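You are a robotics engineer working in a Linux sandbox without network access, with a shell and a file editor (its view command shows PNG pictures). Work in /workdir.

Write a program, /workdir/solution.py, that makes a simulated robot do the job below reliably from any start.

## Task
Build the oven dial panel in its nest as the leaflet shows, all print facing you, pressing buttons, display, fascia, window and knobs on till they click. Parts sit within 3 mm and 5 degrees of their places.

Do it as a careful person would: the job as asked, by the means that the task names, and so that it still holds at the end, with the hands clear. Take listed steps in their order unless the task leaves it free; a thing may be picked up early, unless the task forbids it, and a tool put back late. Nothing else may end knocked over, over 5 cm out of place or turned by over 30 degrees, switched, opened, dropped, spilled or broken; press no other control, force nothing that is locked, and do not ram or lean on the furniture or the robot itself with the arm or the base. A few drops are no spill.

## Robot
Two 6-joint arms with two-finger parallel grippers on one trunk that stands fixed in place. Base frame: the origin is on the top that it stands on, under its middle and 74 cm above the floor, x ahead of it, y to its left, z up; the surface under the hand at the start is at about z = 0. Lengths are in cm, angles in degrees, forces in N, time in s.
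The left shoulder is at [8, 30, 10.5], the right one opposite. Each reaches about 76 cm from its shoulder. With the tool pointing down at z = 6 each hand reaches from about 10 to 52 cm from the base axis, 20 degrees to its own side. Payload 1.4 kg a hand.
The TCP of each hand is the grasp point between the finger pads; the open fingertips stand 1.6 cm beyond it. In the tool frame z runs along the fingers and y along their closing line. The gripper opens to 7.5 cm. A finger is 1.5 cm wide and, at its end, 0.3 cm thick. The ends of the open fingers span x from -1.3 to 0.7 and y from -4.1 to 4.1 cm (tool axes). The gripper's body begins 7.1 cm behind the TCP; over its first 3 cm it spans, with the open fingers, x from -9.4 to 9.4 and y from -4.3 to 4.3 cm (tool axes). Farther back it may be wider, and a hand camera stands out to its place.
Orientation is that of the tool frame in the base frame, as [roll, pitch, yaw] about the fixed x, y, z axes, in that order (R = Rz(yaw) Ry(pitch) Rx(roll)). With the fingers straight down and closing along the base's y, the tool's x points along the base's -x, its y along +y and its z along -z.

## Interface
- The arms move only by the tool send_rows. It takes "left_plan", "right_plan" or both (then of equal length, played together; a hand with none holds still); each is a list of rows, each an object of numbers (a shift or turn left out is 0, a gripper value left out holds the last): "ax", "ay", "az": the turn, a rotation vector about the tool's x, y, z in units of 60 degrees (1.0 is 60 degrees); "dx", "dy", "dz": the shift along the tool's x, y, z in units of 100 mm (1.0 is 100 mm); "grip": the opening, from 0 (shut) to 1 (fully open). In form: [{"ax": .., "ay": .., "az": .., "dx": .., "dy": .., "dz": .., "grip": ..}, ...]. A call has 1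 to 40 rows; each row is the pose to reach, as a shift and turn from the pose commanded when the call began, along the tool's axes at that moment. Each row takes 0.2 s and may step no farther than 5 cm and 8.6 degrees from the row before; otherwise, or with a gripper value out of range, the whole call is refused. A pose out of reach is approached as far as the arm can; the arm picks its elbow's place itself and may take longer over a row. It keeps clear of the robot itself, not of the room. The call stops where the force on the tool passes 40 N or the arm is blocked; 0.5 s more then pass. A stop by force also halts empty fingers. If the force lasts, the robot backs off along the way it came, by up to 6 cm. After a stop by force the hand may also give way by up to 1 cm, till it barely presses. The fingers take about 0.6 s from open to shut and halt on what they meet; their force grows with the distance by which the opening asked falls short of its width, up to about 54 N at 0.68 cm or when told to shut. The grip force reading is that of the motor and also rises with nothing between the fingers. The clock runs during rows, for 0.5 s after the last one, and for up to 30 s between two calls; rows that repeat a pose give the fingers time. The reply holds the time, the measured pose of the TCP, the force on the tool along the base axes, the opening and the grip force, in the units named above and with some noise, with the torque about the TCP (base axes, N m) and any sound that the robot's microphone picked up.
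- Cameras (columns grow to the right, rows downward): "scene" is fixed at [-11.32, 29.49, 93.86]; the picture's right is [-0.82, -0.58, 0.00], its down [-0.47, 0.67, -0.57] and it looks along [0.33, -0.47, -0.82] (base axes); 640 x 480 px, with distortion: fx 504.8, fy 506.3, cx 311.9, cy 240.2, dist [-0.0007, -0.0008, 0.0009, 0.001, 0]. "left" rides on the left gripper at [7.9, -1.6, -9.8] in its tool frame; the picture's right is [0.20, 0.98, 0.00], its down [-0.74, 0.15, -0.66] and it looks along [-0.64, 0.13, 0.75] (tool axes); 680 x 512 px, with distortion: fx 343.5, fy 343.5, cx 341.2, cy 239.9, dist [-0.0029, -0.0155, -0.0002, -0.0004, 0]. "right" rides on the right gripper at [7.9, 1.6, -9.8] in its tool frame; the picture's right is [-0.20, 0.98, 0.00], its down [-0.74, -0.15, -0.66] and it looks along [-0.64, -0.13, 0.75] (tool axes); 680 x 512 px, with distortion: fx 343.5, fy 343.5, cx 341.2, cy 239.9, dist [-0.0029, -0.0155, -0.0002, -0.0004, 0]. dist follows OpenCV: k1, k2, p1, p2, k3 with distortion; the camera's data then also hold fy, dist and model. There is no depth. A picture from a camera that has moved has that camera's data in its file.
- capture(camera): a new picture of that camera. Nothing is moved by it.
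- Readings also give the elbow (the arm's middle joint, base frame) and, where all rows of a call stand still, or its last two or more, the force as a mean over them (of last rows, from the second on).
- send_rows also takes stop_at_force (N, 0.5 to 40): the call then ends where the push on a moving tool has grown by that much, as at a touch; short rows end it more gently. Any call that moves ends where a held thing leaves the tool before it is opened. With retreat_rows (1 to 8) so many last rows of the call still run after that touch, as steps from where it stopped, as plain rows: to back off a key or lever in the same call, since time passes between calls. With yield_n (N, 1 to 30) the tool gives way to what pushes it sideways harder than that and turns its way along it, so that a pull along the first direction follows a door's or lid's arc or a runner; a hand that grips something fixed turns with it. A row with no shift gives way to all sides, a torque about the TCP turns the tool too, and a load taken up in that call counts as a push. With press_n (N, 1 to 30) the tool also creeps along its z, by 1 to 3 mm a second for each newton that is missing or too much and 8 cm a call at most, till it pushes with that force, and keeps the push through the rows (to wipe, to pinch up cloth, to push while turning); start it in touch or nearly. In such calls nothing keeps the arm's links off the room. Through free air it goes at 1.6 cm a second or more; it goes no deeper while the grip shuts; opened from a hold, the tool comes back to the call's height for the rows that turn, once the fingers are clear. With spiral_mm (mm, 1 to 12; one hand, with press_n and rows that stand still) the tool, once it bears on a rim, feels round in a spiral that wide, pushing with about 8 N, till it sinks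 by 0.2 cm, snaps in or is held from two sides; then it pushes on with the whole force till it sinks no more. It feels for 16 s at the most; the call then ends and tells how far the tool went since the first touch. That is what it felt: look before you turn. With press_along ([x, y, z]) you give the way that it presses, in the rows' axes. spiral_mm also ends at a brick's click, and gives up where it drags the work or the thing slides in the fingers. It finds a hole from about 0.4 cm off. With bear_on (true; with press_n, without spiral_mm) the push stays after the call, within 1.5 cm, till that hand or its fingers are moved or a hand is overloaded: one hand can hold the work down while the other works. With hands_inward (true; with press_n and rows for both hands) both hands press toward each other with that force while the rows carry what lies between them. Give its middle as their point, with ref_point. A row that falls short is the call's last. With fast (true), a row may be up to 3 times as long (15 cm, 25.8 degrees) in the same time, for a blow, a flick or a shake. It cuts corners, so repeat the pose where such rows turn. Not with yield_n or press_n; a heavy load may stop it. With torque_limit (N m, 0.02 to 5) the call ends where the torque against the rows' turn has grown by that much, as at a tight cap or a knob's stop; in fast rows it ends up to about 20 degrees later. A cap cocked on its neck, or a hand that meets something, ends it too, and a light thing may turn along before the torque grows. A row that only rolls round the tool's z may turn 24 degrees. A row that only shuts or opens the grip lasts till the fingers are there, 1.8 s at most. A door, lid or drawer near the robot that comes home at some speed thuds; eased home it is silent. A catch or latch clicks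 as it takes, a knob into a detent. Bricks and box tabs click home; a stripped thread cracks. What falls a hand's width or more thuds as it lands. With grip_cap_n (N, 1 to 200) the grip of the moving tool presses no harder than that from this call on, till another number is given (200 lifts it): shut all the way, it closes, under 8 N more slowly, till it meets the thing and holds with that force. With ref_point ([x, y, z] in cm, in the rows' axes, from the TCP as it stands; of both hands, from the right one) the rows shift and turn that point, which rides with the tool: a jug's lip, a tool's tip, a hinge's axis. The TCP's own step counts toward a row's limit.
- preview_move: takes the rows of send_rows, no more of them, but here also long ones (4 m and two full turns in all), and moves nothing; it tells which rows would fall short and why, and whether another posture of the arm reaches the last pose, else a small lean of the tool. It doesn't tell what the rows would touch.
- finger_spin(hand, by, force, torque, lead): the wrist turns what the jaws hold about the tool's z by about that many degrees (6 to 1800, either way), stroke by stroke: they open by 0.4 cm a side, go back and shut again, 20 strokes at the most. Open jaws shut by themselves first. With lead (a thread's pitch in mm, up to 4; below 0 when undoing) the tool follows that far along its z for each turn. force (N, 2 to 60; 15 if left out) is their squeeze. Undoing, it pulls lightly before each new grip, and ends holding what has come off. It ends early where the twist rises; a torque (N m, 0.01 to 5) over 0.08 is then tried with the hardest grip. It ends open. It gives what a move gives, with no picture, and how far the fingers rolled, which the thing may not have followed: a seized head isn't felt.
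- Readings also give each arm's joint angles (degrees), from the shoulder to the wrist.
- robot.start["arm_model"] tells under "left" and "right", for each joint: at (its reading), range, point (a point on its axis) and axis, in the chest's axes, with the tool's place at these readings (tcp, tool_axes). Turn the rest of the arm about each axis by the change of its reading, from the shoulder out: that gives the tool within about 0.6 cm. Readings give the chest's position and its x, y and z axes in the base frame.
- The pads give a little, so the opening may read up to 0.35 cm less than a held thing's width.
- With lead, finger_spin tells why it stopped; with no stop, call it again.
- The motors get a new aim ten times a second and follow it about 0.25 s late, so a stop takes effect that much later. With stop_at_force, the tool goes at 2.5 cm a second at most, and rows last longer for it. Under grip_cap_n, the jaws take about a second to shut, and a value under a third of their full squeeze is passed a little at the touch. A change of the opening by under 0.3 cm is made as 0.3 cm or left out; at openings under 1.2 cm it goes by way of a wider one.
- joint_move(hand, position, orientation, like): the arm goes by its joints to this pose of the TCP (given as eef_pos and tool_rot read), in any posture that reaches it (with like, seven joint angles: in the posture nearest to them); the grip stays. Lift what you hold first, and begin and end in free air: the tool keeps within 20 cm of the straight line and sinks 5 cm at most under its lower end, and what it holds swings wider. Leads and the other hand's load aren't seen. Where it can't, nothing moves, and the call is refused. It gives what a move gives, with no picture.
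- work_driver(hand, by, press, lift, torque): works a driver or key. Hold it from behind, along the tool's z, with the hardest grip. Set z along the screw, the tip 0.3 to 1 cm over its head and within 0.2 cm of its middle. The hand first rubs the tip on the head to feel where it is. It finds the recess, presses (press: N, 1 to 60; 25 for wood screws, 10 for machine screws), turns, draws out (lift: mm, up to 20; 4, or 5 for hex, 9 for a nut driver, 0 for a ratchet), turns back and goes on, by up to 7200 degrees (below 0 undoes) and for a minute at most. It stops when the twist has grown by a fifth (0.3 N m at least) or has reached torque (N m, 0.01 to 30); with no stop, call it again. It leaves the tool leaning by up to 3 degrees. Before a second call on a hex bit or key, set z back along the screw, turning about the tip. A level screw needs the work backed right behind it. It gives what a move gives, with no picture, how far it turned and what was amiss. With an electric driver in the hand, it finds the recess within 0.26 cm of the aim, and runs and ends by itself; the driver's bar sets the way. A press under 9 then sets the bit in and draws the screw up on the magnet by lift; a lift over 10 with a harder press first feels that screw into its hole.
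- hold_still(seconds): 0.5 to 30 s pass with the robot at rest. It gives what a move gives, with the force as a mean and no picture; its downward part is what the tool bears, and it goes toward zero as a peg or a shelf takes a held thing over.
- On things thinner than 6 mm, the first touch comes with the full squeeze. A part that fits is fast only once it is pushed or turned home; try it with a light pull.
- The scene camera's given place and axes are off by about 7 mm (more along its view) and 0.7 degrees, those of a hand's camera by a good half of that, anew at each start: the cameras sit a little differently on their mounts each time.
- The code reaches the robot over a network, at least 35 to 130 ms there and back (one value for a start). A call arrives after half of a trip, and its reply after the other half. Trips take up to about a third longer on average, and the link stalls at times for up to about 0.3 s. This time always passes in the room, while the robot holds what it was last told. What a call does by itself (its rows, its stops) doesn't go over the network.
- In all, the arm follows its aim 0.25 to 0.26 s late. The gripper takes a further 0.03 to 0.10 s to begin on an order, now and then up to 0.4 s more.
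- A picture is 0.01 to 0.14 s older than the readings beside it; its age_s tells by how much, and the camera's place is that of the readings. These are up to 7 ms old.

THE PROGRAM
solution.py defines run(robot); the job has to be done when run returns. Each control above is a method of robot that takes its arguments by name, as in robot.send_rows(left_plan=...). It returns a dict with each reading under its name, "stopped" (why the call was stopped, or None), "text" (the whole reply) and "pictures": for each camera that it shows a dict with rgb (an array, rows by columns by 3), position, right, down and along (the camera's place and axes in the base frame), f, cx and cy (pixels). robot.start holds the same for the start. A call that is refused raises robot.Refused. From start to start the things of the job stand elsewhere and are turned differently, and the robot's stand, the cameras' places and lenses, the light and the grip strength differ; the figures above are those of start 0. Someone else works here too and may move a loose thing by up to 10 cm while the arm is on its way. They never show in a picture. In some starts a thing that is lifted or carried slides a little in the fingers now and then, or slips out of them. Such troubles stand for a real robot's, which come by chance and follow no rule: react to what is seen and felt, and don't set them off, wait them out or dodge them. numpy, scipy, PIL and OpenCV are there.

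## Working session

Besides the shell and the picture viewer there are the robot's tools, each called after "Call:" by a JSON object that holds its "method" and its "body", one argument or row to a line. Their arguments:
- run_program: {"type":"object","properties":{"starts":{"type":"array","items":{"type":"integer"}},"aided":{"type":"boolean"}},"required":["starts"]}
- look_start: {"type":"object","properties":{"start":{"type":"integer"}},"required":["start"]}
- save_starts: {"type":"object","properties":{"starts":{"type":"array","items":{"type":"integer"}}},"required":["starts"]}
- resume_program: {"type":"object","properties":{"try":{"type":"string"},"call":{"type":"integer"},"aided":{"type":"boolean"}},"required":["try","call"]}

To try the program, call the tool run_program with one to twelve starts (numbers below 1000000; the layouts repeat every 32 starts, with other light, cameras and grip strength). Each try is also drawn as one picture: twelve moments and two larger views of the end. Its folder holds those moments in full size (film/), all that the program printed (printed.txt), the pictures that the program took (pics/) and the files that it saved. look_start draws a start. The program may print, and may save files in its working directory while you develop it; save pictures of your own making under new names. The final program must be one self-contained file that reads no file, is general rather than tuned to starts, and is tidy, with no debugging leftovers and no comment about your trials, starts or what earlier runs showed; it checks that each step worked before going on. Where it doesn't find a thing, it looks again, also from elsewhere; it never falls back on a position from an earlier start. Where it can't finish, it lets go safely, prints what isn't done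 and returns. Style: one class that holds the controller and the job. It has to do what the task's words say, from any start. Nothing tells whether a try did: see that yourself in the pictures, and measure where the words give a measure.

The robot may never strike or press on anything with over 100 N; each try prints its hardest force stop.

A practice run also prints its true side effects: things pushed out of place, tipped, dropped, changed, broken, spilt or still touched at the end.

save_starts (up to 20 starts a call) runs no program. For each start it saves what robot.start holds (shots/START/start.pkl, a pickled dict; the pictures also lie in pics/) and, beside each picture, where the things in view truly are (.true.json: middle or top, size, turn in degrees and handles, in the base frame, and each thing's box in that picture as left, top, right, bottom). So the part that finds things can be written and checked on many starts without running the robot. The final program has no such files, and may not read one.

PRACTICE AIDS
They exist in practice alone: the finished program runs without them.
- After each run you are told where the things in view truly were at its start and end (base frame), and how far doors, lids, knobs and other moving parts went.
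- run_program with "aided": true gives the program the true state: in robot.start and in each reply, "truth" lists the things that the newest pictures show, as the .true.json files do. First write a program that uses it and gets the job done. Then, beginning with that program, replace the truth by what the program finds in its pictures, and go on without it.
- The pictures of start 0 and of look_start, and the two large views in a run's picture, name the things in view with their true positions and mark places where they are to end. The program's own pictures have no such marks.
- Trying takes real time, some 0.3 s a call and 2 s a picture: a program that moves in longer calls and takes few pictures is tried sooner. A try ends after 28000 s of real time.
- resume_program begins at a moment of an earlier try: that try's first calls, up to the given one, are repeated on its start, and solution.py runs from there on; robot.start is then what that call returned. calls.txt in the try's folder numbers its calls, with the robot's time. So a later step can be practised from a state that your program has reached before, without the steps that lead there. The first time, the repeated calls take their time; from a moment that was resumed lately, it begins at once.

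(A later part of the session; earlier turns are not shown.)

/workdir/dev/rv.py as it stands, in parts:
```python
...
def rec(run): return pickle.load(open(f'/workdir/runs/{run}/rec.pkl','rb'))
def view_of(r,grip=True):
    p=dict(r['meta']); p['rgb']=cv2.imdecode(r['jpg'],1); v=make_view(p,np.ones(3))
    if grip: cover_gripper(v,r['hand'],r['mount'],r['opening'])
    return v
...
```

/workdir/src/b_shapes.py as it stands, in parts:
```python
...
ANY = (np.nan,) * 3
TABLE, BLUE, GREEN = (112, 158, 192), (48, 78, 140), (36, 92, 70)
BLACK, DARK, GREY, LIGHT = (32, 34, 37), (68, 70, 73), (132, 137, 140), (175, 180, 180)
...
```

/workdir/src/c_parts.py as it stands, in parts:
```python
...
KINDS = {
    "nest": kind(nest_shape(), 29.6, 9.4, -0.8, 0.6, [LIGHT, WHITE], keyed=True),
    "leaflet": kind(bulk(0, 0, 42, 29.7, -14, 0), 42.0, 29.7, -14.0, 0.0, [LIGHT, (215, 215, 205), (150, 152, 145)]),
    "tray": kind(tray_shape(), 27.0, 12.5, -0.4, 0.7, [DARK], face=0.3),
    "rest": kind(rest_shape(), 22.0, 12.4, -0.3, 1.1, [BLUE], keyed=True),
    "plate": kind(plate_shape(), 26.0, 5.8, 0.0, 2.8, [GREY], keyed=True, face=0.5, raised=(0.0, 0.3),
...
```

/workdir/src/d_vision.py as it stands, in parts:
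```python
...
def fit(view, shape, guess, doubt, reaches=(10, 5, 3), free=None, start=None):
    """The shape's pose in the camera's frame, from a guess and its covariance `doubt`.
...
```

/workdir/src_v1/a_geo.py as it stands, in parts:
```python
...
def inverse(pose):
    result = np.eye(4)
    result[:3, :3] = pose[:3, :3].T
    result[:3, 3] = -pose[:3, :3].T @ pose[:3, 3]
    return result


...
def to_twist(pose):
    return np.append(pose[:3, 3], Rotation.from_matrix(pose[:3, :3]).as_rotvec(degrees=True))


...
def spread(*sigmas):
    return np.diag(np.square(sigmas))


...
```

```bash
cd /workdir && cat src/h_job.py dev/hooks.py; cat dev/rv.py; cat dev/mock.py
```

```text
    # ------------------------------------------------------------ taking, setting down and seating

    def posture(self, arm, tool):
        links = self.links_for(arm, tool, 0.5)
        if links is None:
            raise Hitch("a place is out of reach")
        return links

    def examine(self, arm, thing):
        """Looks at a loose part from near by, and finds it there anew."""
        shot = self.look(arm)
        result = self.seek(shot, thing, thing.pose, 0.6)
        thing.result = result  # DEV
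        if result.share < 0.45 or result.count < 20:
            self.refuted.append((thing.name, thing.pose[:2, 3]))
            raise Hitch("the %s isn't where it was" % thing.name)
        self.accept(shot, thing, result)

    def take(self, thing, pick):
        """Grips a part and lifts it. False if it lies so differently that the grip has to be planned anew."""
        arm, grip = pick.arm, pick.grip

        def goal(height):
            return thing.pose @ shift(z=height) @ pick.turn @ grip.pose

        self.travel(arm, self.posture(arm, shift(z=3.0) @ goal(0)), min(grip.width + 1.5, 7.5))
        self.examine(arm, thing)
        change = to_twist(inverse(pick.pose) @ thing.pose)
        if np.linalg.norm(change[:3]) > 1.5 or np.linalg.norm(change[3:]) > 15:
            return False
        self.glide(arm, goal(1.8))
        if not self.measure(self.look(arm), thing):
            self.examine(arm, thing)
        self.settle(arm, goal(1.6), TIPS, grip.width / 2, 0.2)
        self.glide(arm, goal(0))
        if self.above(arm, goal(0), TIPS) > 0.6:
            raise Hitch("the fingers met something over the %s" % thing.name)
        self.settle(arm, goal(0), TIPS, grip.width / 2, 0.07)
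        self.set_fingers(arm, 0.0)
        if not grip.width - 0.5 < arm.opening < grip.width + 0.2 + grip.skew / 25:
            raise Hitch("the fingers missed the %s" % thing.name)
        # Shutting centres the part between the pads and squares it to them.
        thing.pose = thing.pose @ pick.turn
        slope, lever = self.relation(arm, arm.links, thing), adjoint(grip.pose @ shift(*TIPS))
        off = to_twist(inverse(thing.pose @ grip.pose) @ self.tool(arm)) * [1, 0, 1, 0, 1, 0]
        thing.taken = thing.grasp = inverse(grip.shut @ to_pose(off))
        seating = spread(*[0.05 + grip.skew / 80] * 3, 0.7 + grip.skew / 2, 2.5, 0.7 + grip.skew / 2)
        thing.taken_doubt = slope @ self.doubt @ slope.T / 2 + lever @ seating @ lever.T
        thing.slid_doubt = thing.taken_doubt + lever @ spread(0.25, 0, 0.3, 0, 8, 0) @ lever.T
        thing.pick, thing.squeezed = pick, arm.opening
        arm.held, thing.pose = thing, None
        self.glide(arm, shift(z=3.0) @ self.tool(arm))
        return True

    def above(self, arm, goal, point):
        """How much higher a point of the tool is than at the goal."""
        return (apply(self.tool(arm), point) - apply(goal, point))[2]

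    def lower(self, arm, goal, point, height):
        """Lowers the tool in stages till it reaches a pose or something bears it; returns the height that is left."""
        for stage in np.linspace(height, -0.1, int(height / 0.7) + 2)[1:]:
            self.glide(arm, shift(z=stage) @ goal, 0.3)
            left = self.above(arm, goal, point)
            if left > stage + 0.25:
                break
        return left

    def release(self, arm, room):
        """Opens the fingers and lifts them clear."""
        thing, arm.held = arm.held, None
        self.put(thing, self.tool(arm) @ thing.grasp, spread(0.3, 0.3, 0.2, 3, 3, 3))
        self.set_fingers(arm, thing.pick.grip.width + room)
        self.glide(arm, shift(z=3.0) @ self.tool(arm))

    def set_down(self, arm, pose):
        thing = arm.held
        thing.moves += 1
        self.travel(arm, self.posture(arm, shift(z=3.0) @ pose @ inverse(thing.grasp)))
        self.look(arm)
        self.glide(arm, shift(z=1.2) @ pose @ inverse(thing.grasp))
        self.lower(arm, pose @ inverse(thing.grasp), TIPS, 1.2)
        self.ease(arm)
        self.release(arm, 1.5)
        self.examine(arm, thing)

    def insert(self, arm, step, turned):
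        """Pushes the held part into its seat, trying beside it where it meets something. True if it clicked."""
        thing, kind = arm.held, arm.held.kind

        def goal(height, offset=(0, 0)):
            return self.seat_of(step) @ turned @ shift(z=height) @ inverse(thing.grasp) @ shift(*offset)

        def foot():
            return apply(thing.grasp, [0, 0, kind.low])

        hover = self.hover_height(thing, step)
        self.travel(arm, self.posture(arm, goal(hover)))
        self.look(arm)
        self.glide(arm, goal(hover - 0.5))
        for offset in SEARCH:
            self.glide(arm, goal(kind.entry + 0.5, offset))
            for _ in range(3):
                if not {"nest", "board"} & set(self.look(arm).shows):
                    raise Hitch("the panel can't be seen")
                if not self.settle(arm, goal(kind.entry + 0.25, offset), foot(), kind.length / 2, 0.05):
                    break
            self.snapped = False
            left = self.lower(arm, goal(0, offset), foot(), kind.entry + 0.25)
            for force in (12, 22, 30) if kind.clicks else (6, 12)[:1 + (left > 0.15)]:
                if not self.snapped:
                    self.push(arm, goal(max(left - 0.5, min(left, 0.1)), offset), foot(), -force * Z)
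            self.ease(arm)
            if kind.entry + 0.25 > self.above(arm, goal(0), foot()) > 0.15:
                self.look(arm)
            if self.above(arm, goal(0), foot()) < (0.4 if self.snapped else 0.25):
                return self.snapped
            self.glide(arm, shift(z=kind.entry + 1.2 - self.above(arm, goal(0), foot())) @ self.tool(arm))
        raise Hitch("the %s doesn't go in" % thing.name)

    def press(self, arm, thing):
        """Presses on a part with the fingertips. True if it clicks."""
        tool = self.tool(arm)
        goal = shift(*(apply(thing.pose, [0, 0, thing.kind.high]) - apply(tool, FOREMOST))) @ tool
        self.set_fingers(arm, thing.kind.span)
        self.glide(arm, shift(z=0.6) @ goal)
        self.settle(arm, shift(z=0.4) @ goal, FOREMOST, 0.0, 0.1)
        self.snapped = False
        self.lower(arm, goal, FOREMOST, 0.4)
        for force in (12, 22, 30):
            if not self.snapped:
                self.push(arm, goal, FOREMOST, -force * Z)
        self.ease(arm)
        self.glide(arm, shift(z=2.0) @ self.tool(arm))
        self.set_fingers(arm, thing.pick.grip.width + 0.6)
        return self.snapped

    def height_seen(self, arm, thing, step, turned):
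        """How far above its seat a picture shows a part, or None if it doesn't show it there."""
        shot, tip = self.look(arm), 8 / max(thing.kind.length, 4)
        self.put(thing, self.seat_of(step) @ turned, spread(0.07, 0.07, 0.4, 1.5, tip, tip), self.named[step.base])
        return (inverse(self.seat_of(step)) @ thing.pose)[2, 3] if self.measure(shot, thing) else None

    def seat(self, arm, step, turned):
        """Fits the held part, lets go, and checks that it is home."""
        thing = arm.held
        clicked = self.insert(arm, step, turned)
        self.release(arm, 0.6)
        height = self.height_seen(arm, thing, step, turned)
        if thing.kind.clicks and not clicked and height is not None:
            clicked = self.press(arm, thing)
            height = self.height_seen(arm, thing, step, turned)
        if not clicked and (height is None or height > 0.35):
            raise Hitch("the %s isn't in its seat" % thing.name)
        if thing.kind.clicks and not clicked:
            self.unheard.append(thing.name)
        self.add_to_panel(thing, step)

    def add_to_panel(self, thing, step):
        """Makes a fitted part one with the landmark that it sits on. To the other landmark it only hides things."""
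        base = self.named[step.base]
        play = spread(0.07, 0.07, 0.05, 0.4, 0.15, 0.3) if thing is self.board else np.zeros((6, 6))
        self.put(thing, base.pose @ inverse(base.seat) @ step.seat, play, base)
        thing.seat = step.seat
        for landmark in (self.nest, self.board):
            if landmark.seat is not None and landmark is not thing:
                shape = moved(thing.shape, inverse(landmark.seat) @ step.seat)
                shows = landmark is base and thing is not self.board
                shape.edges = shape.edges[shows & np.any(shape.edges[:, 24:27] != TABLE, axis=1)]
                landmark.shape = joined([landmark.shape, shape])
        if step.base == "board" or step.name == "fascia":
            self.loosen(self.board, spread(0.04, 0.04, 0.01, 0, 0, 0.15))
        self.steps.pop(0)

    # ------------------------------------------------------------ the job

    def advance(self):
        """Takes one part, and seats it or sets it down in a better place."""
        step = self.steps[0]
        way = self.plan(step)
        if self.take(way.thing, way.pick):
            if way.seats:
                self.seat(way.pick.arm, step, way.place.turn)
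            else:
                self.set_down(way.pick.arm, way.place.pose @ way.place.turn)

    def withdraw(self, arm):
        """Lifts a hand clear, sets down what it holds, and parks it."""
        if not arm.held and arm.grip == 0 and arm.opening > 0.3:
            self.set_fingers(arm, arm.opening + 1.0)
        up = self.raised(arm, arm.links, 4.0 if self.tool(arm)[2, 3] < 11 else 0.0)
        self.glide(arm, self.tool(arm, up))
        if arm.held:
            way = self.detour(arm.held, [arm.held.pick])
            if way is None:
                raise Hitch("there is no room for the %s" % arm.held.name)
            self.set_down(arm, way.place.pose @ way.place.turn)
        self.park(arm)

    def clear_hands(self):
        for arm in self.arms:
            if not arm.parked:
                self.withdraw(arm)

    def build(self):
        for arm in self.arms:
            self.find_mount(arm, self.robot.start["pictures"][arm.hand])
        lost, tries, reason = True, 0, None
        while self.steps and tries < 10:
            left = len(self.steps)
            try:
                if lost:
                    self.clear_hands()
                    self.survey()
                lost = False
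                self.advance()
            except (Hitch, self.robot.Refused) as hitch:
                lost, reason = True, hitch
                self.hitched(hitch)  # DEV
            tries = tries + 1 if len(self.steps) == left else 0
        for _ in range(3):
            try:
                self.clear_hands()
            except (Hitch, self.robot.Refused):
                continue
        if self.steps:
            print("Not fitted: %s (%s)." % (", ".join(step.name for step in self.steps), reason))
        if self.unheard:
            print("In place, but no click was heard: %s." % ", ".join(self.unheard))


def run(robot):
    PanelBuilder(robot).build()


# ---------------------------------------------------------------- DEV HOOKS (not part of the final file)
import pickle, traceback, time, zlib, sys, os
np.set_printoptions(precision=2, suppress=True, linewidth=200)
LOGF = None; REC = []; CTL = []; NOTES = []
RESUME = None; STOP_AFTER = None
def log(*a): print(*a, file=LOGF, flush=True)
def wrap(name, before=None, after=None):
    f = getattr(PanelBuilder, name); static = isinstance(PanelBuilder.__dict__[name], staticmethod)
    def g(self, *a, **k):
        c = before(self, *a, **k) if before else None
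        r = f(*a, **k) if static else f(self, *a, **k)
        if after: after(self, r, c, *a, **k)
        return r
    setattr(PanelBuilder, name, g)
def res(t, r=None): r = r or t.result; return '%s s%.2f n%d' % (t.name, r.share, r.count)
def b_send(self, arm, rows, opening=None): return arm.joints.copy(), arm.command.copy(), self.calls
def a_send(self, r, c, arm, rows, opening=None):
    CTL.append((arm.hand, sys._getframe(2).f_code.co_name, c[0], c[1], rows[-1], arm.joints.copy(), len(rows), arm.held and arm.held.name))
def b_note(self, arm, reply):
    extra = [l for l in reply['text'].split('\n') if not l.startswith(('left', 'right', 'clock', 'chest'))]
    if extra: log('      TEXT', extra, 'call', self.calls)
def a_shot(self, r, c, arm, picture):
    r.i = len(REC); REC.append(dict(hand=arm.hand, jpg=cv2.imencode('.jpg', picture['rgb'], [1, 95])[1], meta={k: v for k, v in picture.items() if k != 'rgb'}, opening=arm.opening, mount=arm.mount, fits=[], cam=self.camera(r), call=self.calls, links=r.links))
def keep(self, shot, t, result, tag=''):
    REC[shot.i]['fits'].append((t.name + tag, result.pose, result.share, result.count, len(STEPS) - len(self.steps)))
def a_measure(self, r, c, shot, t):
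    if t.result.count:
        keep(self, shot, t, t.result)
        if not self.surveying and t.name not in ('tray', 'rest'): log('      #%d' % shot.i, res(t), r, 'moved', to_twist(inverse(c) @ t.result.pose))
def b_measure(self, shot, t): return inverse(self.camera(shot)) @ t.pose
def a_held(self, r, c, shot):
    t = shot.arm.held; keep(self, shot, t, t.result, '*'); slid = t.taken is not c
    log('      #%d held' % shot.i, res(t), '| s%.2f n%d' % (t.slid.share, t.slid.count), 'SLID' if slid else 'vs taken', to_twist(inverse(c) @ t.grasp), 'w %.2f' % shot.arm.opening)
    if slid: NOTES.append('slid ' + t.name)
def a_accept(self, r, c, shot, t, result):
    keep(self, shot, t, result)
    if not self.surveying: log('      #%d accept %s s%.2f n%d' % (shot.i, t.name, result.share, result.count), t.pose[:3, 3], 'yaw %.1f lean %.1f' % (yaw_of(t.pose), lean_of(t.pose)))
def b_survey(self): self.surveying = True; log('SURVEY call', self.calls, 'shot', len(REC))
def a_survey(self, r, c):
    self.surveying = False
    log('  ' + '; '.join('%s %s' % (t.name, 'MISSING' if t.pose is None else '%.1f,%.1f,%.0f c%.0f s%.0f' % (*t.pose[:2, 3], yaw_of(t.pose), t.best.colour * 100, t.best.share * 100)) for t in self.things if t.seat is None and (t.pose is None or getattr(t, 'best', None))))
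def b_take(self, t, pick): log('  take', t.name, t.pose[:3, 3], pick.arm.hand, 'tilt', pick.grip.tilt, 'w', pick.grip.width, 'cost %.1f' % pick.cost, 'q', self.links_for(pick.arm, pick.pose @ pick.turn @ pick.grip.pose).round(), 'call', self.calls)
def a_take(self, r, c, t, pick):
    if r: log('    taken: w %.2f' % t.squeezed, 'off', to_twist(pick.grip.pose @ t.taken))
    else: log('    REPLAN'); NOTES.append('replan ' + t.name)
def a_settle(self, r, c, arm, goal, point, *a): log('    settle %d calls' % (self.calls - c), apply(self.tool(arm), point) - apply(goal, point), to_twist(self.tool(arm) @ inverse(goal))[3:])
def a_lower(self, r, c, arm, goal, point, h): log('    lower: left %.2f' % r, apply(self.tool(arm), point) - apply(goal, point), to_twist(self.tool(arm) @ inverse(goal))[3:], 'F', self.reply[arm.hand + '_wrist_force'])
def where(self, arm):
    if arm.held: return to_twist(inverse(self.seat_of(self.steps[0])) @ self.tool(arm) @ arm.held.grasp)
    return apply(inverse(self.seat_of(self.steps[0])) @ self.tool(arm), FOREMOST)
def a_push(self, r, c, arm, goal, point, force): log('    push %.0f' % np.linalg.norm(force), where(self, arm), 'F', self.reply[arm.hand + '_wrist_force'])
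def a_ease(self, r, c, arm): log('    eased', where(self, arm)[:3], 'F', self.reply[arm.hand + '_wrist_force'])
def b_add(self, t, step): log('    SEATED', t.name, to_twist(inverse(self.seat_of(step)) @ t.pose))
def hitched(self, h):
    log('HITCH', h, 'call', self.calls, 'shot', len(REC), 'in', '>'.join(f.name for f in traceback.extract_tb(h.__traceback__) if f.name != 'g')); NOTES.append('H:%s' % str(h)[:60]); self.surveying = False
    if len([n for n in NOTES if n.startswith('H:')]) >= MAX_HITCHES: raise RuntimeError('hitches')
PanelBuilder.hitched = hitched
def b_advance(self):
    if STOP_AFTER is not None and len(STEPS) - len(self.steps) >= STOP_AFTER: raise RuntimeError('stop')
    save(self); log('STEP', self.steps[0].name, self.steps[0].seat[:3, 3], 'call', self.calls, 'clock', self.reply['clock'], 'real %.0f cpu %.0f' % (time.time() - T0, time.process_time()))
wrap('send', b_send, a_send); wrap('note', b_note); wrap('make_shot', None, a_shot); wrap('measure', b_measure, a_measure); wrap('measure_held', lambda self, shot: shot.arm.held.taken, a_held)
wrap('accept', None, a_accept); wrap('survey', b_survey, a_survey); wrap('take', b_take, a_take); wrap('settle', lambda self, *a: self.calls, a_settle)
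wrap('lower', None, a_lower); wrap('push', None, a_push); wrap('ease', None, a_ease); wrap('add_to_panel', b_add); wrap('advance', b_advance)
wrap('set_down', lambda self, arm, pose: log('  set down at', pose[:3, 3], round(yaw_of(pose))))
wrap('seat', lambda self, arm, step, turned: log('  seat', arm.held.name, 'q', self.posture(arm, self.seat_of(step) @ turned @ inverse(arm.held.grasp)).round(), 'call', self.calls))
wrap('press', lambda self, arm, t: (log('  PRESS', t.name), NOTES.append('press ' + t.name)))
wrap('height_seen', None, lambda self, r, c, *a: log('    height seen', r and round(r, 2)))
wrap('resync', None, lambda self, r, c, arm: log('    resync', arm.joints - arm.command))
wrap('travel', None, lambda self, r, c, *a, **k: self.spare < 0 and (log('    TIGHT ROUTE %.1f' % self.spare), NOTES.append('tight %.1f' % self.spare)))
def save(self):
    for t in self.things:
        if getattr(t, 'best', None): t.best.shot = t.best.result = None
        t.result = t.slid = None
    d = {k: v for k, v in self.__dict__.items() if k != 'robot'}; d['reply'] = {k: v for k, v in self.reply.items() if k != 'pictures'}
    open('state%d.pkl' % self.calls, 'wb').write(zlib.compress(pickle.dumps(d), 1))
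def load(b, path):
    b.__dict__.update(pickle.loads(zlib.decompress(open(path, 'rb').read()))); b.steps = STEPS[len(STEPS) - len(b.steps):]
    for t in b.things:
        if t.shape is t.kind.shape: t.shape = KINDS[t.name].shape
        t.kind = KINDS[t.name]; t.moves = getattr(t, 'moves', 0)
class Counting:
    def __init__(s, robot): s.r = robot; s.start = robot.start; s.Refused = robot.Refused; s.b = None
    def __getattr__(s, k):
        f = getattr(s.r, k)
        def g(**kw):
            s.b.calls += 1; return f(**kw)
        return g
MAX_HITCHES = 6
def run(robot):
    global LOGF, T0
    LOGF = open('log.txt', 'w'); T0 = time.time(); c = Counting(robot)
    if RESUME:
        b = c.b = PanelBuilder.__new__(PanelBuilder); b.robot = c; load(b, RESUME); b.find_mount = lambda *a: 1; c.start = dict(pictures=dict(left=0, right=0))
        b.survey = lambda: b.__dict__.pop('survey'); b.clear_hands = lambda: b.__dict__.pop('clear_hands')
    else:
        b = c.b = PanelBuilder(c); b.calls = 0; b.surveying = False
    try: b.build()
    except Exception as e: log(traceback.format_exc()[-900:]); print('FAILED', repr(e), len(b.steps), 'left')
    finally:
        log('END calls', b.calls, 'real %.0f cpu %.0f' % (time.time() - T0, time.process_time())); pickle.dump(REC, open('rec.pkl', 'wb')); pickle.dump(CTL, open('ctl.pkl', 'wb'))
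        print('; '.join(NOTES))
"""rv.py RUN_start idx[:name|:raw|:x,y,w,h];.. [scale]  -- draws recorded fits"""
from core import *
def shape_of(name,parts):
    s=KINDS[name.strip('*')].shape
    if name=='nest' or name=='board' and parts>5:
        own=np.eye(4) if name=='nest' else STEPS[5].seat; L=[s]
        for st in STEPS[0 if name=='nest' else 6:parts]:
            m=moved(KINDS[st.name].shape,inverse(own)@st.seat); m.edges=m.edges[(st.base==name and st.name!='board')&np.any(m.edges[:,24:27]!=TABLE,axis=1)]; L.append(m)
        s=joined(L)
    return s
def rec(run): return pickle.load(open(f'/workdir/runs/{run}/rec.pkl','rb'))
def view_of(r,grip=True):
    p=dict(r['meta']); p['rgb']=cv2.imdecode(r['jpg'],1); v=make_view(p,np.ones(3))
    if grip: cover_gripper(v,r['hand'],r['mount'],r['opening'])
    return v
if __name__=='__main__':
    R=rec(sys.argv[1]); sc=float(sys.argv[3]) if len(sys.argv)>3 else 1.3; ims=[]
    for spec in sys.argv[2].split(';' if ';' in sys.argv[2] or ':' in sys.argv[2] else ','):
        if not spec: continue
        i,*o=spec.split(':'); r=R[int(i)]; raw='raw' in o; v=view_of(r,not raw)
        names=[x for x in o if x.strip('*') in KINDS]; box=[x for x in o if ',' in x]
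        items=[] if raw else [(shape_of(f[0],f[4] if isinstance(f[4],int) else 0),f[1]) for f in r['fits'] if not names or f[0] in names]
        im=draw(v,items,sc,crop=bool(names) and not box)
        if box: x,y,w,h=(np.array(box[0].split(','),int)*sc).astype(int); im=im[y:y+h,x:x+w].copy()
        cv2.putText(im,i,(3,14),0,.5,(0,255,255)); ims.append(im)
    sheet(ims)
"""Dry run of the job with ideal vision: python mock.py STATE.pkl|start ..."""
import sys,os,pickle,time,zlib
os.makedirs('/tmp/mock',exist_ok=True); os.chdir('/tmp/mock')
exec(compile(open('/workdir/solution.py').read(),'/workdir/solution.py','exec'))
class Refused(Exception): pass
class Mock:
    Refused=Refused
    def __init__(s,pic): s.pic=pic; s.aim={}; s.q={}; s.open={'left':0,'right':0}; s.low=99
    def reply(s,text=''):
        r=dict(stopped=None,text=text,clock=0)
        for h in HANDS:
            T=tool_pose(h,s.q[h]); r[h+'_eef_pos']=T[:3,3]; r[h+'_tool_rot']=Rotation.from_matrix(T[:3,:3]).as_euler('xyz',True); r[h+'_gripper_width']=s.open[h]; r[h+'_wrist_force']=0; r[h+'_joint angles']=[0]*7
        return r
    def send_rows(s,**k):
        (key,plan),=k.items(); h=key[:-5]; prev=a=s.aim[h]; arm=s.b.arms[h=='right']
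        for row in plan:
            T=a@to_pose(np.array([row[k]*v for k,v in ROW_UNITS.items()])); d=to_twist(inverse(prev)@T); prev=T
            assert np.linalg.norm(d[:3])<=5 and np.linalg.norm(d[3:])<=8.6,d
            q=joints_for(h,T); assert q is not None; pl=PLAY+[0,.0165*np.hypot(*(joint_frames(h,q)[3][:2,3]-SHOULDER[h][:2])),0,0,0,0]; s.q[h]=np.clip(s.q[h],q-pl,q+pl)
        s.aim[h]=T; g=plan[-1]['grip']*7.5; names=[f.name for f in traceback.extract_stack()]
        if g>0 or not arm.held: s.open[h]=g
        if g==0 and 'take' in names and not arm.held: s.open[h]=s.width-.1
        return s.reply('heard: snap' if 'push' in names and s.b.steps[0].name not in('plate','spacer','board') else '')
    def capture(s,camera):
        p=dict(s.pic); arm=s.b.arms[camera=='right']; C=tool_pose(camera,s.q[camera])@arm.given_mount
        p.update(position=C[:3,3],right=C[:3,0],down=C[:3,1],along=C[:3,2]); return dict(pictures={camera:p})
P=PanelBuilder; FULL=os.environ.get('FULL')
def fake(pose): return Record(pose=pose,share=.9,count=99.,information=np.zeros((6,6)))
def patch():
    P.measure=lambda self,shot,t:True
    P.seek=lambda self,shot,t,pose,w:fake(inverse(self.camera(shot))@pose)
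    P.accept=lambda self,shot,t,r:None
    if not FULL: P.measure_held=lambda self,shot:None
    wrap('take',lambda self,t,pick:setattr(M,'width',pick.grip.width))
def from_survey(s):
    L=pickle.load(open(f'/workdir/runs/010_start{s}/log.pkl','rb')); start=dict(L[0][3]); start['pictures']={'left':L[0][2],'right':L[1][2]}
    b=P(Record(start=start)); shots=[]; b.calls=0; b.surveying=True
    for tag,h,p,r,t in L:
        arm=b.arms[h=='right']; arm.opening=r[h+'_gripper_width']; arm.links=joints_for(h,read_tool(r,h))
        if tag=='start': b.find_mount(arm,p)
        elif tag!='open': shots.append(b.make_shot(arm,p))
    for th in b.things: (b.find_leaflet if th.name=='leaflet' else b.find)(th,shots)
    for arm in b.arms: arm.command=arm.joints=arm.links; arm.aim=tool_pose(arm.hand,arm.links); arm.grip=0
    b.calls=s; save(b); b.surveying=False
if __name__=='__main__':
    LOGF=open('pre.txt','w')
    for a in sys.argv[1:]:
        if a.isdigit() and not os.path.exists(f'state{a}.pkl'): from_survey(int(a))
    patch(); save=lambda s:None
    pic=pickle.load(open('/workdir/shots/0/start.pkl','rb'))['pictures']['left']
    for a in sys.argv[1:]:
        M=Mock(pic); b=P.__new__(P); load(b,f'state{a}.pkl' if a.isdigit() else a); M.start=dict(pictures=dict(left=0,right=0)); b.robot=c=Counting(M); c.b=M.b=b; b.calls=0; b.surveying=False
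        for arm in b.arms: M.aim[arm.hand]=arm.aim; M.q[arm.hand]=arm.joints
        b.find_mount=lambda *a:1; b.survey=lambda:None; T0=time.time(); tag=a if a.isdigit() else a.split('start')[1].split('/')[0]; LOGF=open(f'log{tag}.txt','w'); NOTES.clear(); REC.clear(); MAX_HITCHES=2
        try: b.build()
        except Exception: print(traceback.format_exc()[-700:])
        L=open(f'log{tag}.txt').read().split('\n')
        print(tag,'calls',b.calls,'t %.0f'%(time.time()-T0),NOTES,'relays',[L[i-k].split()[1] for i,l in enumerate(L) if l.startswith('  set down') for k in [next(k for k in range(50) if L[i-k].startswith('  take '))]],'max cost',max(float(l.split('cost')[1].split()[0]) for l in L if l.startswith('  take ')),flush=True)
```

```bash
cd /workdir && cat dev/core.py | head -80; sed -n 1,60p runs/013_start0/log.txt | cut -c1-220
```

```text
import pickle,glob,sys,time
for _f in sorted(glob.glob('/workdir/src/[a-d]_*.py')): exec(compile(open(_f).read(),_f,'exec'))
np.set_printoptions(precision=2,suppress=True,linewidth=170)
def cam(p):
    T=np.eye(4); T[:3,:3]=Rotation.from_matrix(np.array([p['right'],p['down'],p['along']]).T).as_matrix(); T[:3,3]=p['position']; return T
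def tool(r,h):
    T=np.eye(4); T[:3,:3]=Rotation.from_euler('xyz',r[h+'_tool_rot'],degrees=True).as_matrix(); T[:3,3]=r[h+'_eef_pos']; return T
def draw(view,items,sc=2,crop=True,pad=25):
    im=np.clip(view.rgb,0,255).astype('u1')[:,:,::-1].copy(); im[view.free==0]=im[view.free==0]//2+[0,0,30]
    im=cv2.resize(im,None,fx=sc,fy=sc,interpolation=cv2.INTER_CUBIC); al=[]
    for shape,pose in items:
        seen=visible_edges(shape,inverse(pose)[:3,3]); f=find_edges(view,seen,pose,3,view.free) if len(seen.index) else None
        if f is None: continue
        g,w=match(view,f,pose,1.6); al.append(f.pixels)
        for p,ww in zip(f.pixels,w): cv2.circle(im,tuple(np.int32(((p+.5)*sc-.5)*16)),14,(0,255,0) if ww>.4 else (0,0,255),-1,cv2.LINE_AA,4)
    if crop and al:
        a=np.vstack(al); x0,y0=np.maximum((a.min(0)-pad)*sc,0).astype(int); x1,y1=((a.max(0)+pad)*sc).astype(int); im=im[y0:y1,x0:x1]
    return im[::-1,::-1].copy()
def sheet(ims,path='/workdir/view/a.png',W=1800):
    rows=[];cur=[]
    for im in ims:
        if cur and sum(i.shape[1] for i in cur)+im.shape[1]>W: rows.append(cur);cur=[]
        cur.append(im)
    rows.append(cur); out=[]
    for r in rows:
        H=max(i.shape[0] for i in r); out.append(np.hstack([np.pad(i,((0,H-i.shape[0]),(0,2),(0,0))) for i in r]))
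    W=max(o.shape[1] for o in out); cv2.imwrite(path,np.vstack([np.pad(o,((0,2),(0,W-o.shape[1]),(0,0))) for o in out]))
def diff(make,d,k,arg,s):
    for e in (1e-5,-1e-5):
        t=make({**d,k:d[k]+e},*arg).edges
        if len(t)==len(s.edges): return (t[:,:3]-s.edges[:,:3])/e
    return s.edges[:,:3]*0
def bundle(make,d,free,obs,its=4,sig=.3,reach=(5,3)):
    """obs: list of Record(view,pose,guess,doubt,arg); refines d[free] and the poses"""
    d=dict(d); d0=dict(d)
    for it in range(its):
        A=np.eye(len(free))/sig**2; b=np.array([(d0[k]-d[k])/sig**2 for k in free]); cache={}
        for o in obs:
            arg=getattr(o,'arg',())
            if arg not in cache:
                s=make(d,*arg); cache[arg]=s,[diff(make,d,k,arg,s) for k in free]
            s,D=cache[arg]; v=o.view
            if '_f' in d: v.fx=v.fy=343.5*(1+d['_f']*.1); v.cx=341.2+d['_cx']*30; v.cy=239.9+d['_cy']*30; v.dist=np.array([-.0029+d['_k1']*.1,-.0155+d['_k2']*.1,-.0002,-.0004,0])
            r=fit(o.view,s,o.guess,o.doubt,reach,start=o.pose); o.r=r
            if r.count<15: continue
            o.pose=r.pose
            g,w=match(o.view,r.found,r.pose,2.5 if it<its/2 else 1.0); J=slopes(o.view,r.found,r.pose); idx=r.seen.index[r.found.usable]
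            P=np.column_stack([np.sum(J[:,:3]*e[idx],1) for e in D]); pr=np.linalg.inv(o.doubt)
            if '_f' in free:
                q=(r.found.pixels-[v.cx,v.cy]); n=r.found.normals; r2=(q**2).sum(1)/v.fx**2; qn=(q*n).sum(1)
                for k,c in (('_f',qn*.1),('_cx',n[:,0]*30),('_cy',n[:,1]*30),('_k1',qn*r2*.1),('_k2',qn*r2*r2*.1)):
                    if k in free: P[:,free.index(k)]=c
            Hpp=J.T*w@J+pr; Hpd=J.T*w@P; bp=J.T*w@g-pr@to_twist(inverse(o.guess)@o.pose)
            A+=P.T*w@P-Hpd.T@np.linalg.solve(Hpp,Hpd); b+=P.T*w@g-Hpd.T@np.linalg.solve(Hpp,bp)
        x=np.linalg.solve(A,b)
        for k,v in zip(free,x): d[k]+=v
    sd=np.sqrt(np.diag(np.linalg.inv(A)))
    print('dict('+','.join(f'{k}={d[k]:.3f}' for k in d)+')'); print('sd>.02:',{k:round(float(s),2) for k,s in zip(free,sd) if s>.02})
    sh=np.array([o.r.share for o in obs]); print('share',sh.mean().round(3),sh if len(sh)<25 else np.sort(sh)[:10])
    return d

LENS=dict(_f=0,_cx=0,_cy=0,_k1=0,_k2=0)
def gbundle(make,d,free,groups,its=6,sig=.3):
    """groups: Record(pose,guess,doubt,items=[(view,arg)]) sharing one pose"""
    d=dict(d); d0=dict(d)
    for it in range(its):
        A=np.eye(len(free))/sig**2; b=np.array([(d0[k]-d[k])/sig**2 for k in free]); cache={}
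        for o in groups:
            pr=np.linalg.inv(o.doubt); Hpp=pr.copy(); Hpd=np.zeros((6,len(free))); bp=-pr@to_twist(inverse(o.guess)@o.pose); sh=[]
            for v,arg in o.items:
                if arg not in cache:
                    s=make(d,*arg); cache[arg]=s,[diff(make,d,k,arg,s) for k in free]
                s,D=cache[arg]; seen=visible_edges(s,inverse(o.pose)[:3,3]); f=find_edges(v,seen,o.pose,8 if it<its/2 else 4,v.free)
                if f is None: continue
                g,w=match(v,f,o.pose,4 if it<its/3 else 2 if it<2*its/3 else 1); J=slopes(v,f,o.pose); idx=seen.index[f.usable]
                P=np.column_stack([np.sum(J[:,:3]*e[idx],1) for e in D]); sh.append(w.mean())
                Hpp+=J.T*w@J; Hpd+=J.T*w@P; bp+=J.T*w@g; A+=P.T*w@P; b+=P.T*w@g
            A-=Hpd.T@np.linalg.solve(Hpp,Hpd); b-=Hpd.T@np.linalg.solve(Hpp,bp); o.lin=Hpp,Hpd,bp; o.share=np.mean(sh)
        x=np.linalg.solve(A,b)
        for k,v in zip(free,x): d[k]+=v
SURVEY call 0 shot 0
  leaflet 58.1,-17.3,-90 c158 s0; tray 23.1,-53.4,99 c66 s89; rest 41.3,13.8,-93 c49 s82; plate 14.7,2.4,-72 c69 s74; fascia 40.5,-50.0,97 c56 s81; board 38.3,14.2,-93 c56 s57; window 44.8,9.3,87 c83 s88; display 58.1,10
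STEP plate [0. 0. 0.] call 22 clock 45.9 real 304 cpu 49
  take plate [14.71  2.39 -0.  ] right tilt 0 w 5.8 cost 0.1 q [80. 26. 97. 56. -2. 26.] call 22
      #10 accept plate s0.69 n155 [14.98  2.62  0.02] yaw -72.2 lean 0.0
      #11 plate s0.70 n160 True moved [ 0.06 -0.01  0.1  -0.32  0.38  0.04]
    settle 0 calls [ 0.02 -0.03  0.14] [-0.27 -0.35 -0.36]
    settle 3 calls [-0.    0.01 -0.01] [-0.01  0.33  0.2 ]
    taken: w 5.73 off [-0.11  0.    0.    0.    0.07  0.  ]
  seat plate q [ 33.   1. 125.  51.  -1.  56.] call 33
      #12 held plate s0.72 n134 | s0.72 n135 vs taken [-0.03  0.01  0.   -0.23  0.52 -0.15] w 5.73
      #12 nest s0.93 n71 True moved [ 0.16 -0.1  -0.04 -0.11 -0.22 -0.11]
      #13 held plate s0.36 n67 | s0.36 n67 vs taken [-0.03 -0.01  0.    0.03  0.61 -0.21] w 5.73
      #13 nest s0.85 n126 True moved [ 0.03 -0.   -0.02 -0.04  0.13 -0.21]
    settle 2 calls [-0.02  0.   -0.07] [-0.26 -0.09 -0.05]
      #14 held plate s0.36 n66 | s0.35 n66 vs taken [-0.03 -0.01  0.    0.03  0.61 -0.24] w 5.73
      #14 nest s0.79 n134 True moved [-0.03  0.09  0.06  0.03  0.12  0.07]
    settle 2 calls [-0.03  0.02  0.04] [-0.11 -0.28 -0.05]
      #15 held plate s0.37 n69 | s0.36 n69 vs taken [-0.03 -0.01  0.    0.01  0.61 -0.22] w 5.73
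      #15 nest s0.81 n130 True moved [ 0.03 -0.06 -0.02 -0.31  0.05  0.01]
    settle 1 calls [-0.01  0.02  0.01] [-0.13 -0.33 -0.03]
    lower: left -0.06 [-0.04  0.02 -0.06] [0.06 0.05 0.04] F [0.4, 0.1, 3.2]
    push 6 [-0.14 -0.07 -0.13 -0.14  0.43 -0.02] F [0.7, 0.1, 9.2]
    eased [-0.11  0.02 -0.05] F [0.0, 0.6, 0.4]
      #16 nest s0.80 n182 True moved [-0.09 -0.01  0.06 -0.51  0.27  0.15]
      #16 plate s0.19 n43 False moved [ 0.   -0.01 -0.02 -0.53  0.06 -0.08]
    height seen None
HITCH the plate isn't in its seat call 53 shot 17 in build>advance>seat
SURVEY call 55 shot 17
  leaflet 58.1,-17.3,-90 c158 s0; tray 22.8,-53.4,99 c66 s88; rest 41.3,13.9,-93 c49 s82; plate MISSING; fascia 40.3,-50.1,97 c57 s80; board 38.3,14.2,-93 c55 s58; window 44.8,9.3,87 c82 s88; display 58.1,10.3,-84 c74 s7
STEP plate [0. 0. 0.] call 150 clock 411.9 real 854 cpu 130
HITCH the plate wasn't found call 150 shot 59 in build>advance>plan
SURVEY call 152 shot 59
  leaflet 58.1,-17.3,-90 c158 s0; tray 22.6,-53.5,99 c71 s86; rest 41.3,13.9,-93 c49 s82; plate MISSING; fascia 40.4,-50.1,97 c56 s80; board 38.3,14.2,-93 c55 s59; window 44.8,9.3,87 c82 s87; display 58.2,10.2,-84 c78 s6
STEP plate [0. 0. 0.] call 247 clock 701.2 real 1377 cpu 211
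HITCH the plate wasn't found call 247 shot 101 in build>advance>plan
SURVEY call 249 shot 101
  leaflet 58.1,-17.3,-90 c158 s0; tray 22.9,-53.4,99 c67 s88; rest 41.3,14.0,-93 c49 s82; plate MISSING; fascia 40.4,-50.0,97 c56 s80; board 38.3,14.2,-93 c54 s57; window 44.8,9.3,87 c84 s88; display 58.1,10.2,-84 c76 s7
STEP plate [0. 0. 0.] call 344 clock 985.3 real 1860 cpu 291
HITCH the plate wasn't found call 344 shot 143 in build>advance>plan
SURVEY call 346 shot 143
  leaflet 58.1,-17.3,-90 c158 s0; tray 22.8,-53.4,99 c66 s87; rest 41.3,14.0,-93 c48 s82; plate MISSING; fascia 40.4,-50.1,97 c57 s80; board 38.3,14.2,-93 c55 s57; window 44.8,9.3,87 c85 s88; display 58.2,10.2,-84 c77 s7
STEP plate [0. 0. 0.] call 441 clock 1269.4 real 2289 cpu 372
HITCH the plate wasn't found call 441 shot 185 in build>advance>plan
SURVEY call 443 shot 185
  leaflet 58.1,-17.3,-90 c158 s0; tray 22.9,-53.4,99 c67 s89; rest 41.3,14.0,-93 c49 s82; plate MISSING; fascia 40.4,-50.1,97 c56 s81; board 38.3,14.2,-93 c55 s58; window 44.8,9.3,87 c84 s88; display 58.1,10.3,-84 c78 s7
STEP plate [0. 0. 0.] call 538 clock 1551.0 real 2588 cpu 449
HITCH the plate wasn't found call 538 shot 227 in build>advance>plan
~~~~~~~~~~^^
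  File "solution.py", line 1583, in g
    r = f(*a, **k) if static else f(self, *a, **k)
                                  ~^^^^^^^^^^^^^^^
  File "solution.py", line 1517, in advance
    way = self.plan(step)
  File "solution.py", line 1324, in plan
    raise Hitch("the %s wasn't found" % step.name)
<run_path>.Hitch: the plate wasn't found

During handling of the above exception, another exception occurred:
```

```bash
cd /workdir/dev && cat > t_plate.py <<'EOF'
from rv import *
def variant(s,c):
    e=s.edges.copy(); m=np.all(e[:,24:27]==TABLE,1)
    if c is None: e=e[~m]
    else: e[m,24:27]=c
    return Record(edges=e,solids=s.solids)
S=KINDS['plate'].shape; V=[S,variant(S,ANY),variant(S,LIGHT),variant(S,None)]
for st in (0,1,3,4,9,12):
    R=rec(f'013_start{st}')
    for i,r in enumerate(R[:30]):
        for f in r['fits']:
            if f[0]=='plate*' or f[0]=='plate' and f[2]<.4:
                v=view_of(r); d=spread(.07,.07,.3,1.5,.3,.3)
                out=[fit(v,s,f[1],d,(5,3)) for s in V]
                print(st,i,f[0],' | '.join('s%.2f n%3d z%+.2f'%(o.share,o.count,to_twist(inverse(f[1])@o.pose)[2]) for o in out))
EOF
python t_plate.py; python rv.py 013_start0 "16:raw;15:raw" 1.3
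```

```text
0 12 plate* s0.70 n130 z+0.00 | s0.77 n144 z+0.03 | s0.58 n108 z-0.01 | s0.89 n 53 z-0.00
0 13 plate* s0.35 n 65 z-0.01 | s0.47 n 87 z+0.01 | s0.79 n147 z+0.01 | s0.88 n 52 z-0.00
0 14 plate* s0.35 n 65 z-0.01 | s0.49 n 91 z+0.01 | s0.75 n139 z+0.01 | s0.87 n 52 z-0.00
0 15 plate* s0.37 n 68 z-0.01 | s0.48 n 91 z+0.00 | s0.74 n137 z+0.01 | s0.88 n 52 z-0.00
0 16 plate s0.19 n 43 z+0.00 | s0.38 n 85 z-0.03 | s0.76 n172 z-0.04 | s0.72 n 43 z+0.00
3 16 plate* s0.67 n130 z+0.04 | s0.69 n132 z+0.00 | s0.57 n109 z-0.01 | s0.92 n 54 z+0.05
3 17 plate* s0.38 n 74 z+0.04 | s0.48 n 91 z-0.01 | s0.76 n147 z-0.02 | s0.90 n 54 z+0.04
3 18 plate* s0.38 n 72 z+0.04 | s0.46 n 88 z-0.01 | s0.75 n144 z-0.02 | s0.91 n 54 z+0.04
3 19 plate* s0.38 n 72 z+0.04 | s0.46 n 88 z-0.01 | s0.77 n149 z-0.01 | s0.89 n 53 z+0.04
3 20 plate s0.22 n 48 z+0.01 | s0.39 n 86 z-0.06 | s0.70 n156 z-0.06 | s0.83 n 47 z+0.01
9 16 plate* s0.62 n115 z+0.03 | s0.69 n127 z+0.00 | s0.55 n101 z-0.01 | s0.89 n 53 z+0.03
9 17 plate* s0.35 n 65 z+0.02 | s0.46 n 85 z-0.01 | s0.76 n141 z-0.01 | s0.85 n 51 z+0.02
9 18 plate* s0.35 n 64 z+0.02 | s0.47 n 87 z-0.01 | s0.77 n143 z-0.01 | s0.88 n 52 z+0.02
9 19 plate* s0.35 n 64 z+0.02 | s0.46 n 84 z-0.01 | s0.77 n142 z-0.00 | s0.86 n 51 z+0.02
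9 20 plate s0.20 n 44 z+0.01 | s0.36 n 79 z-0.03 | s0.68 n149 z-0.03 | s0.79 n 44 z+0.01
```

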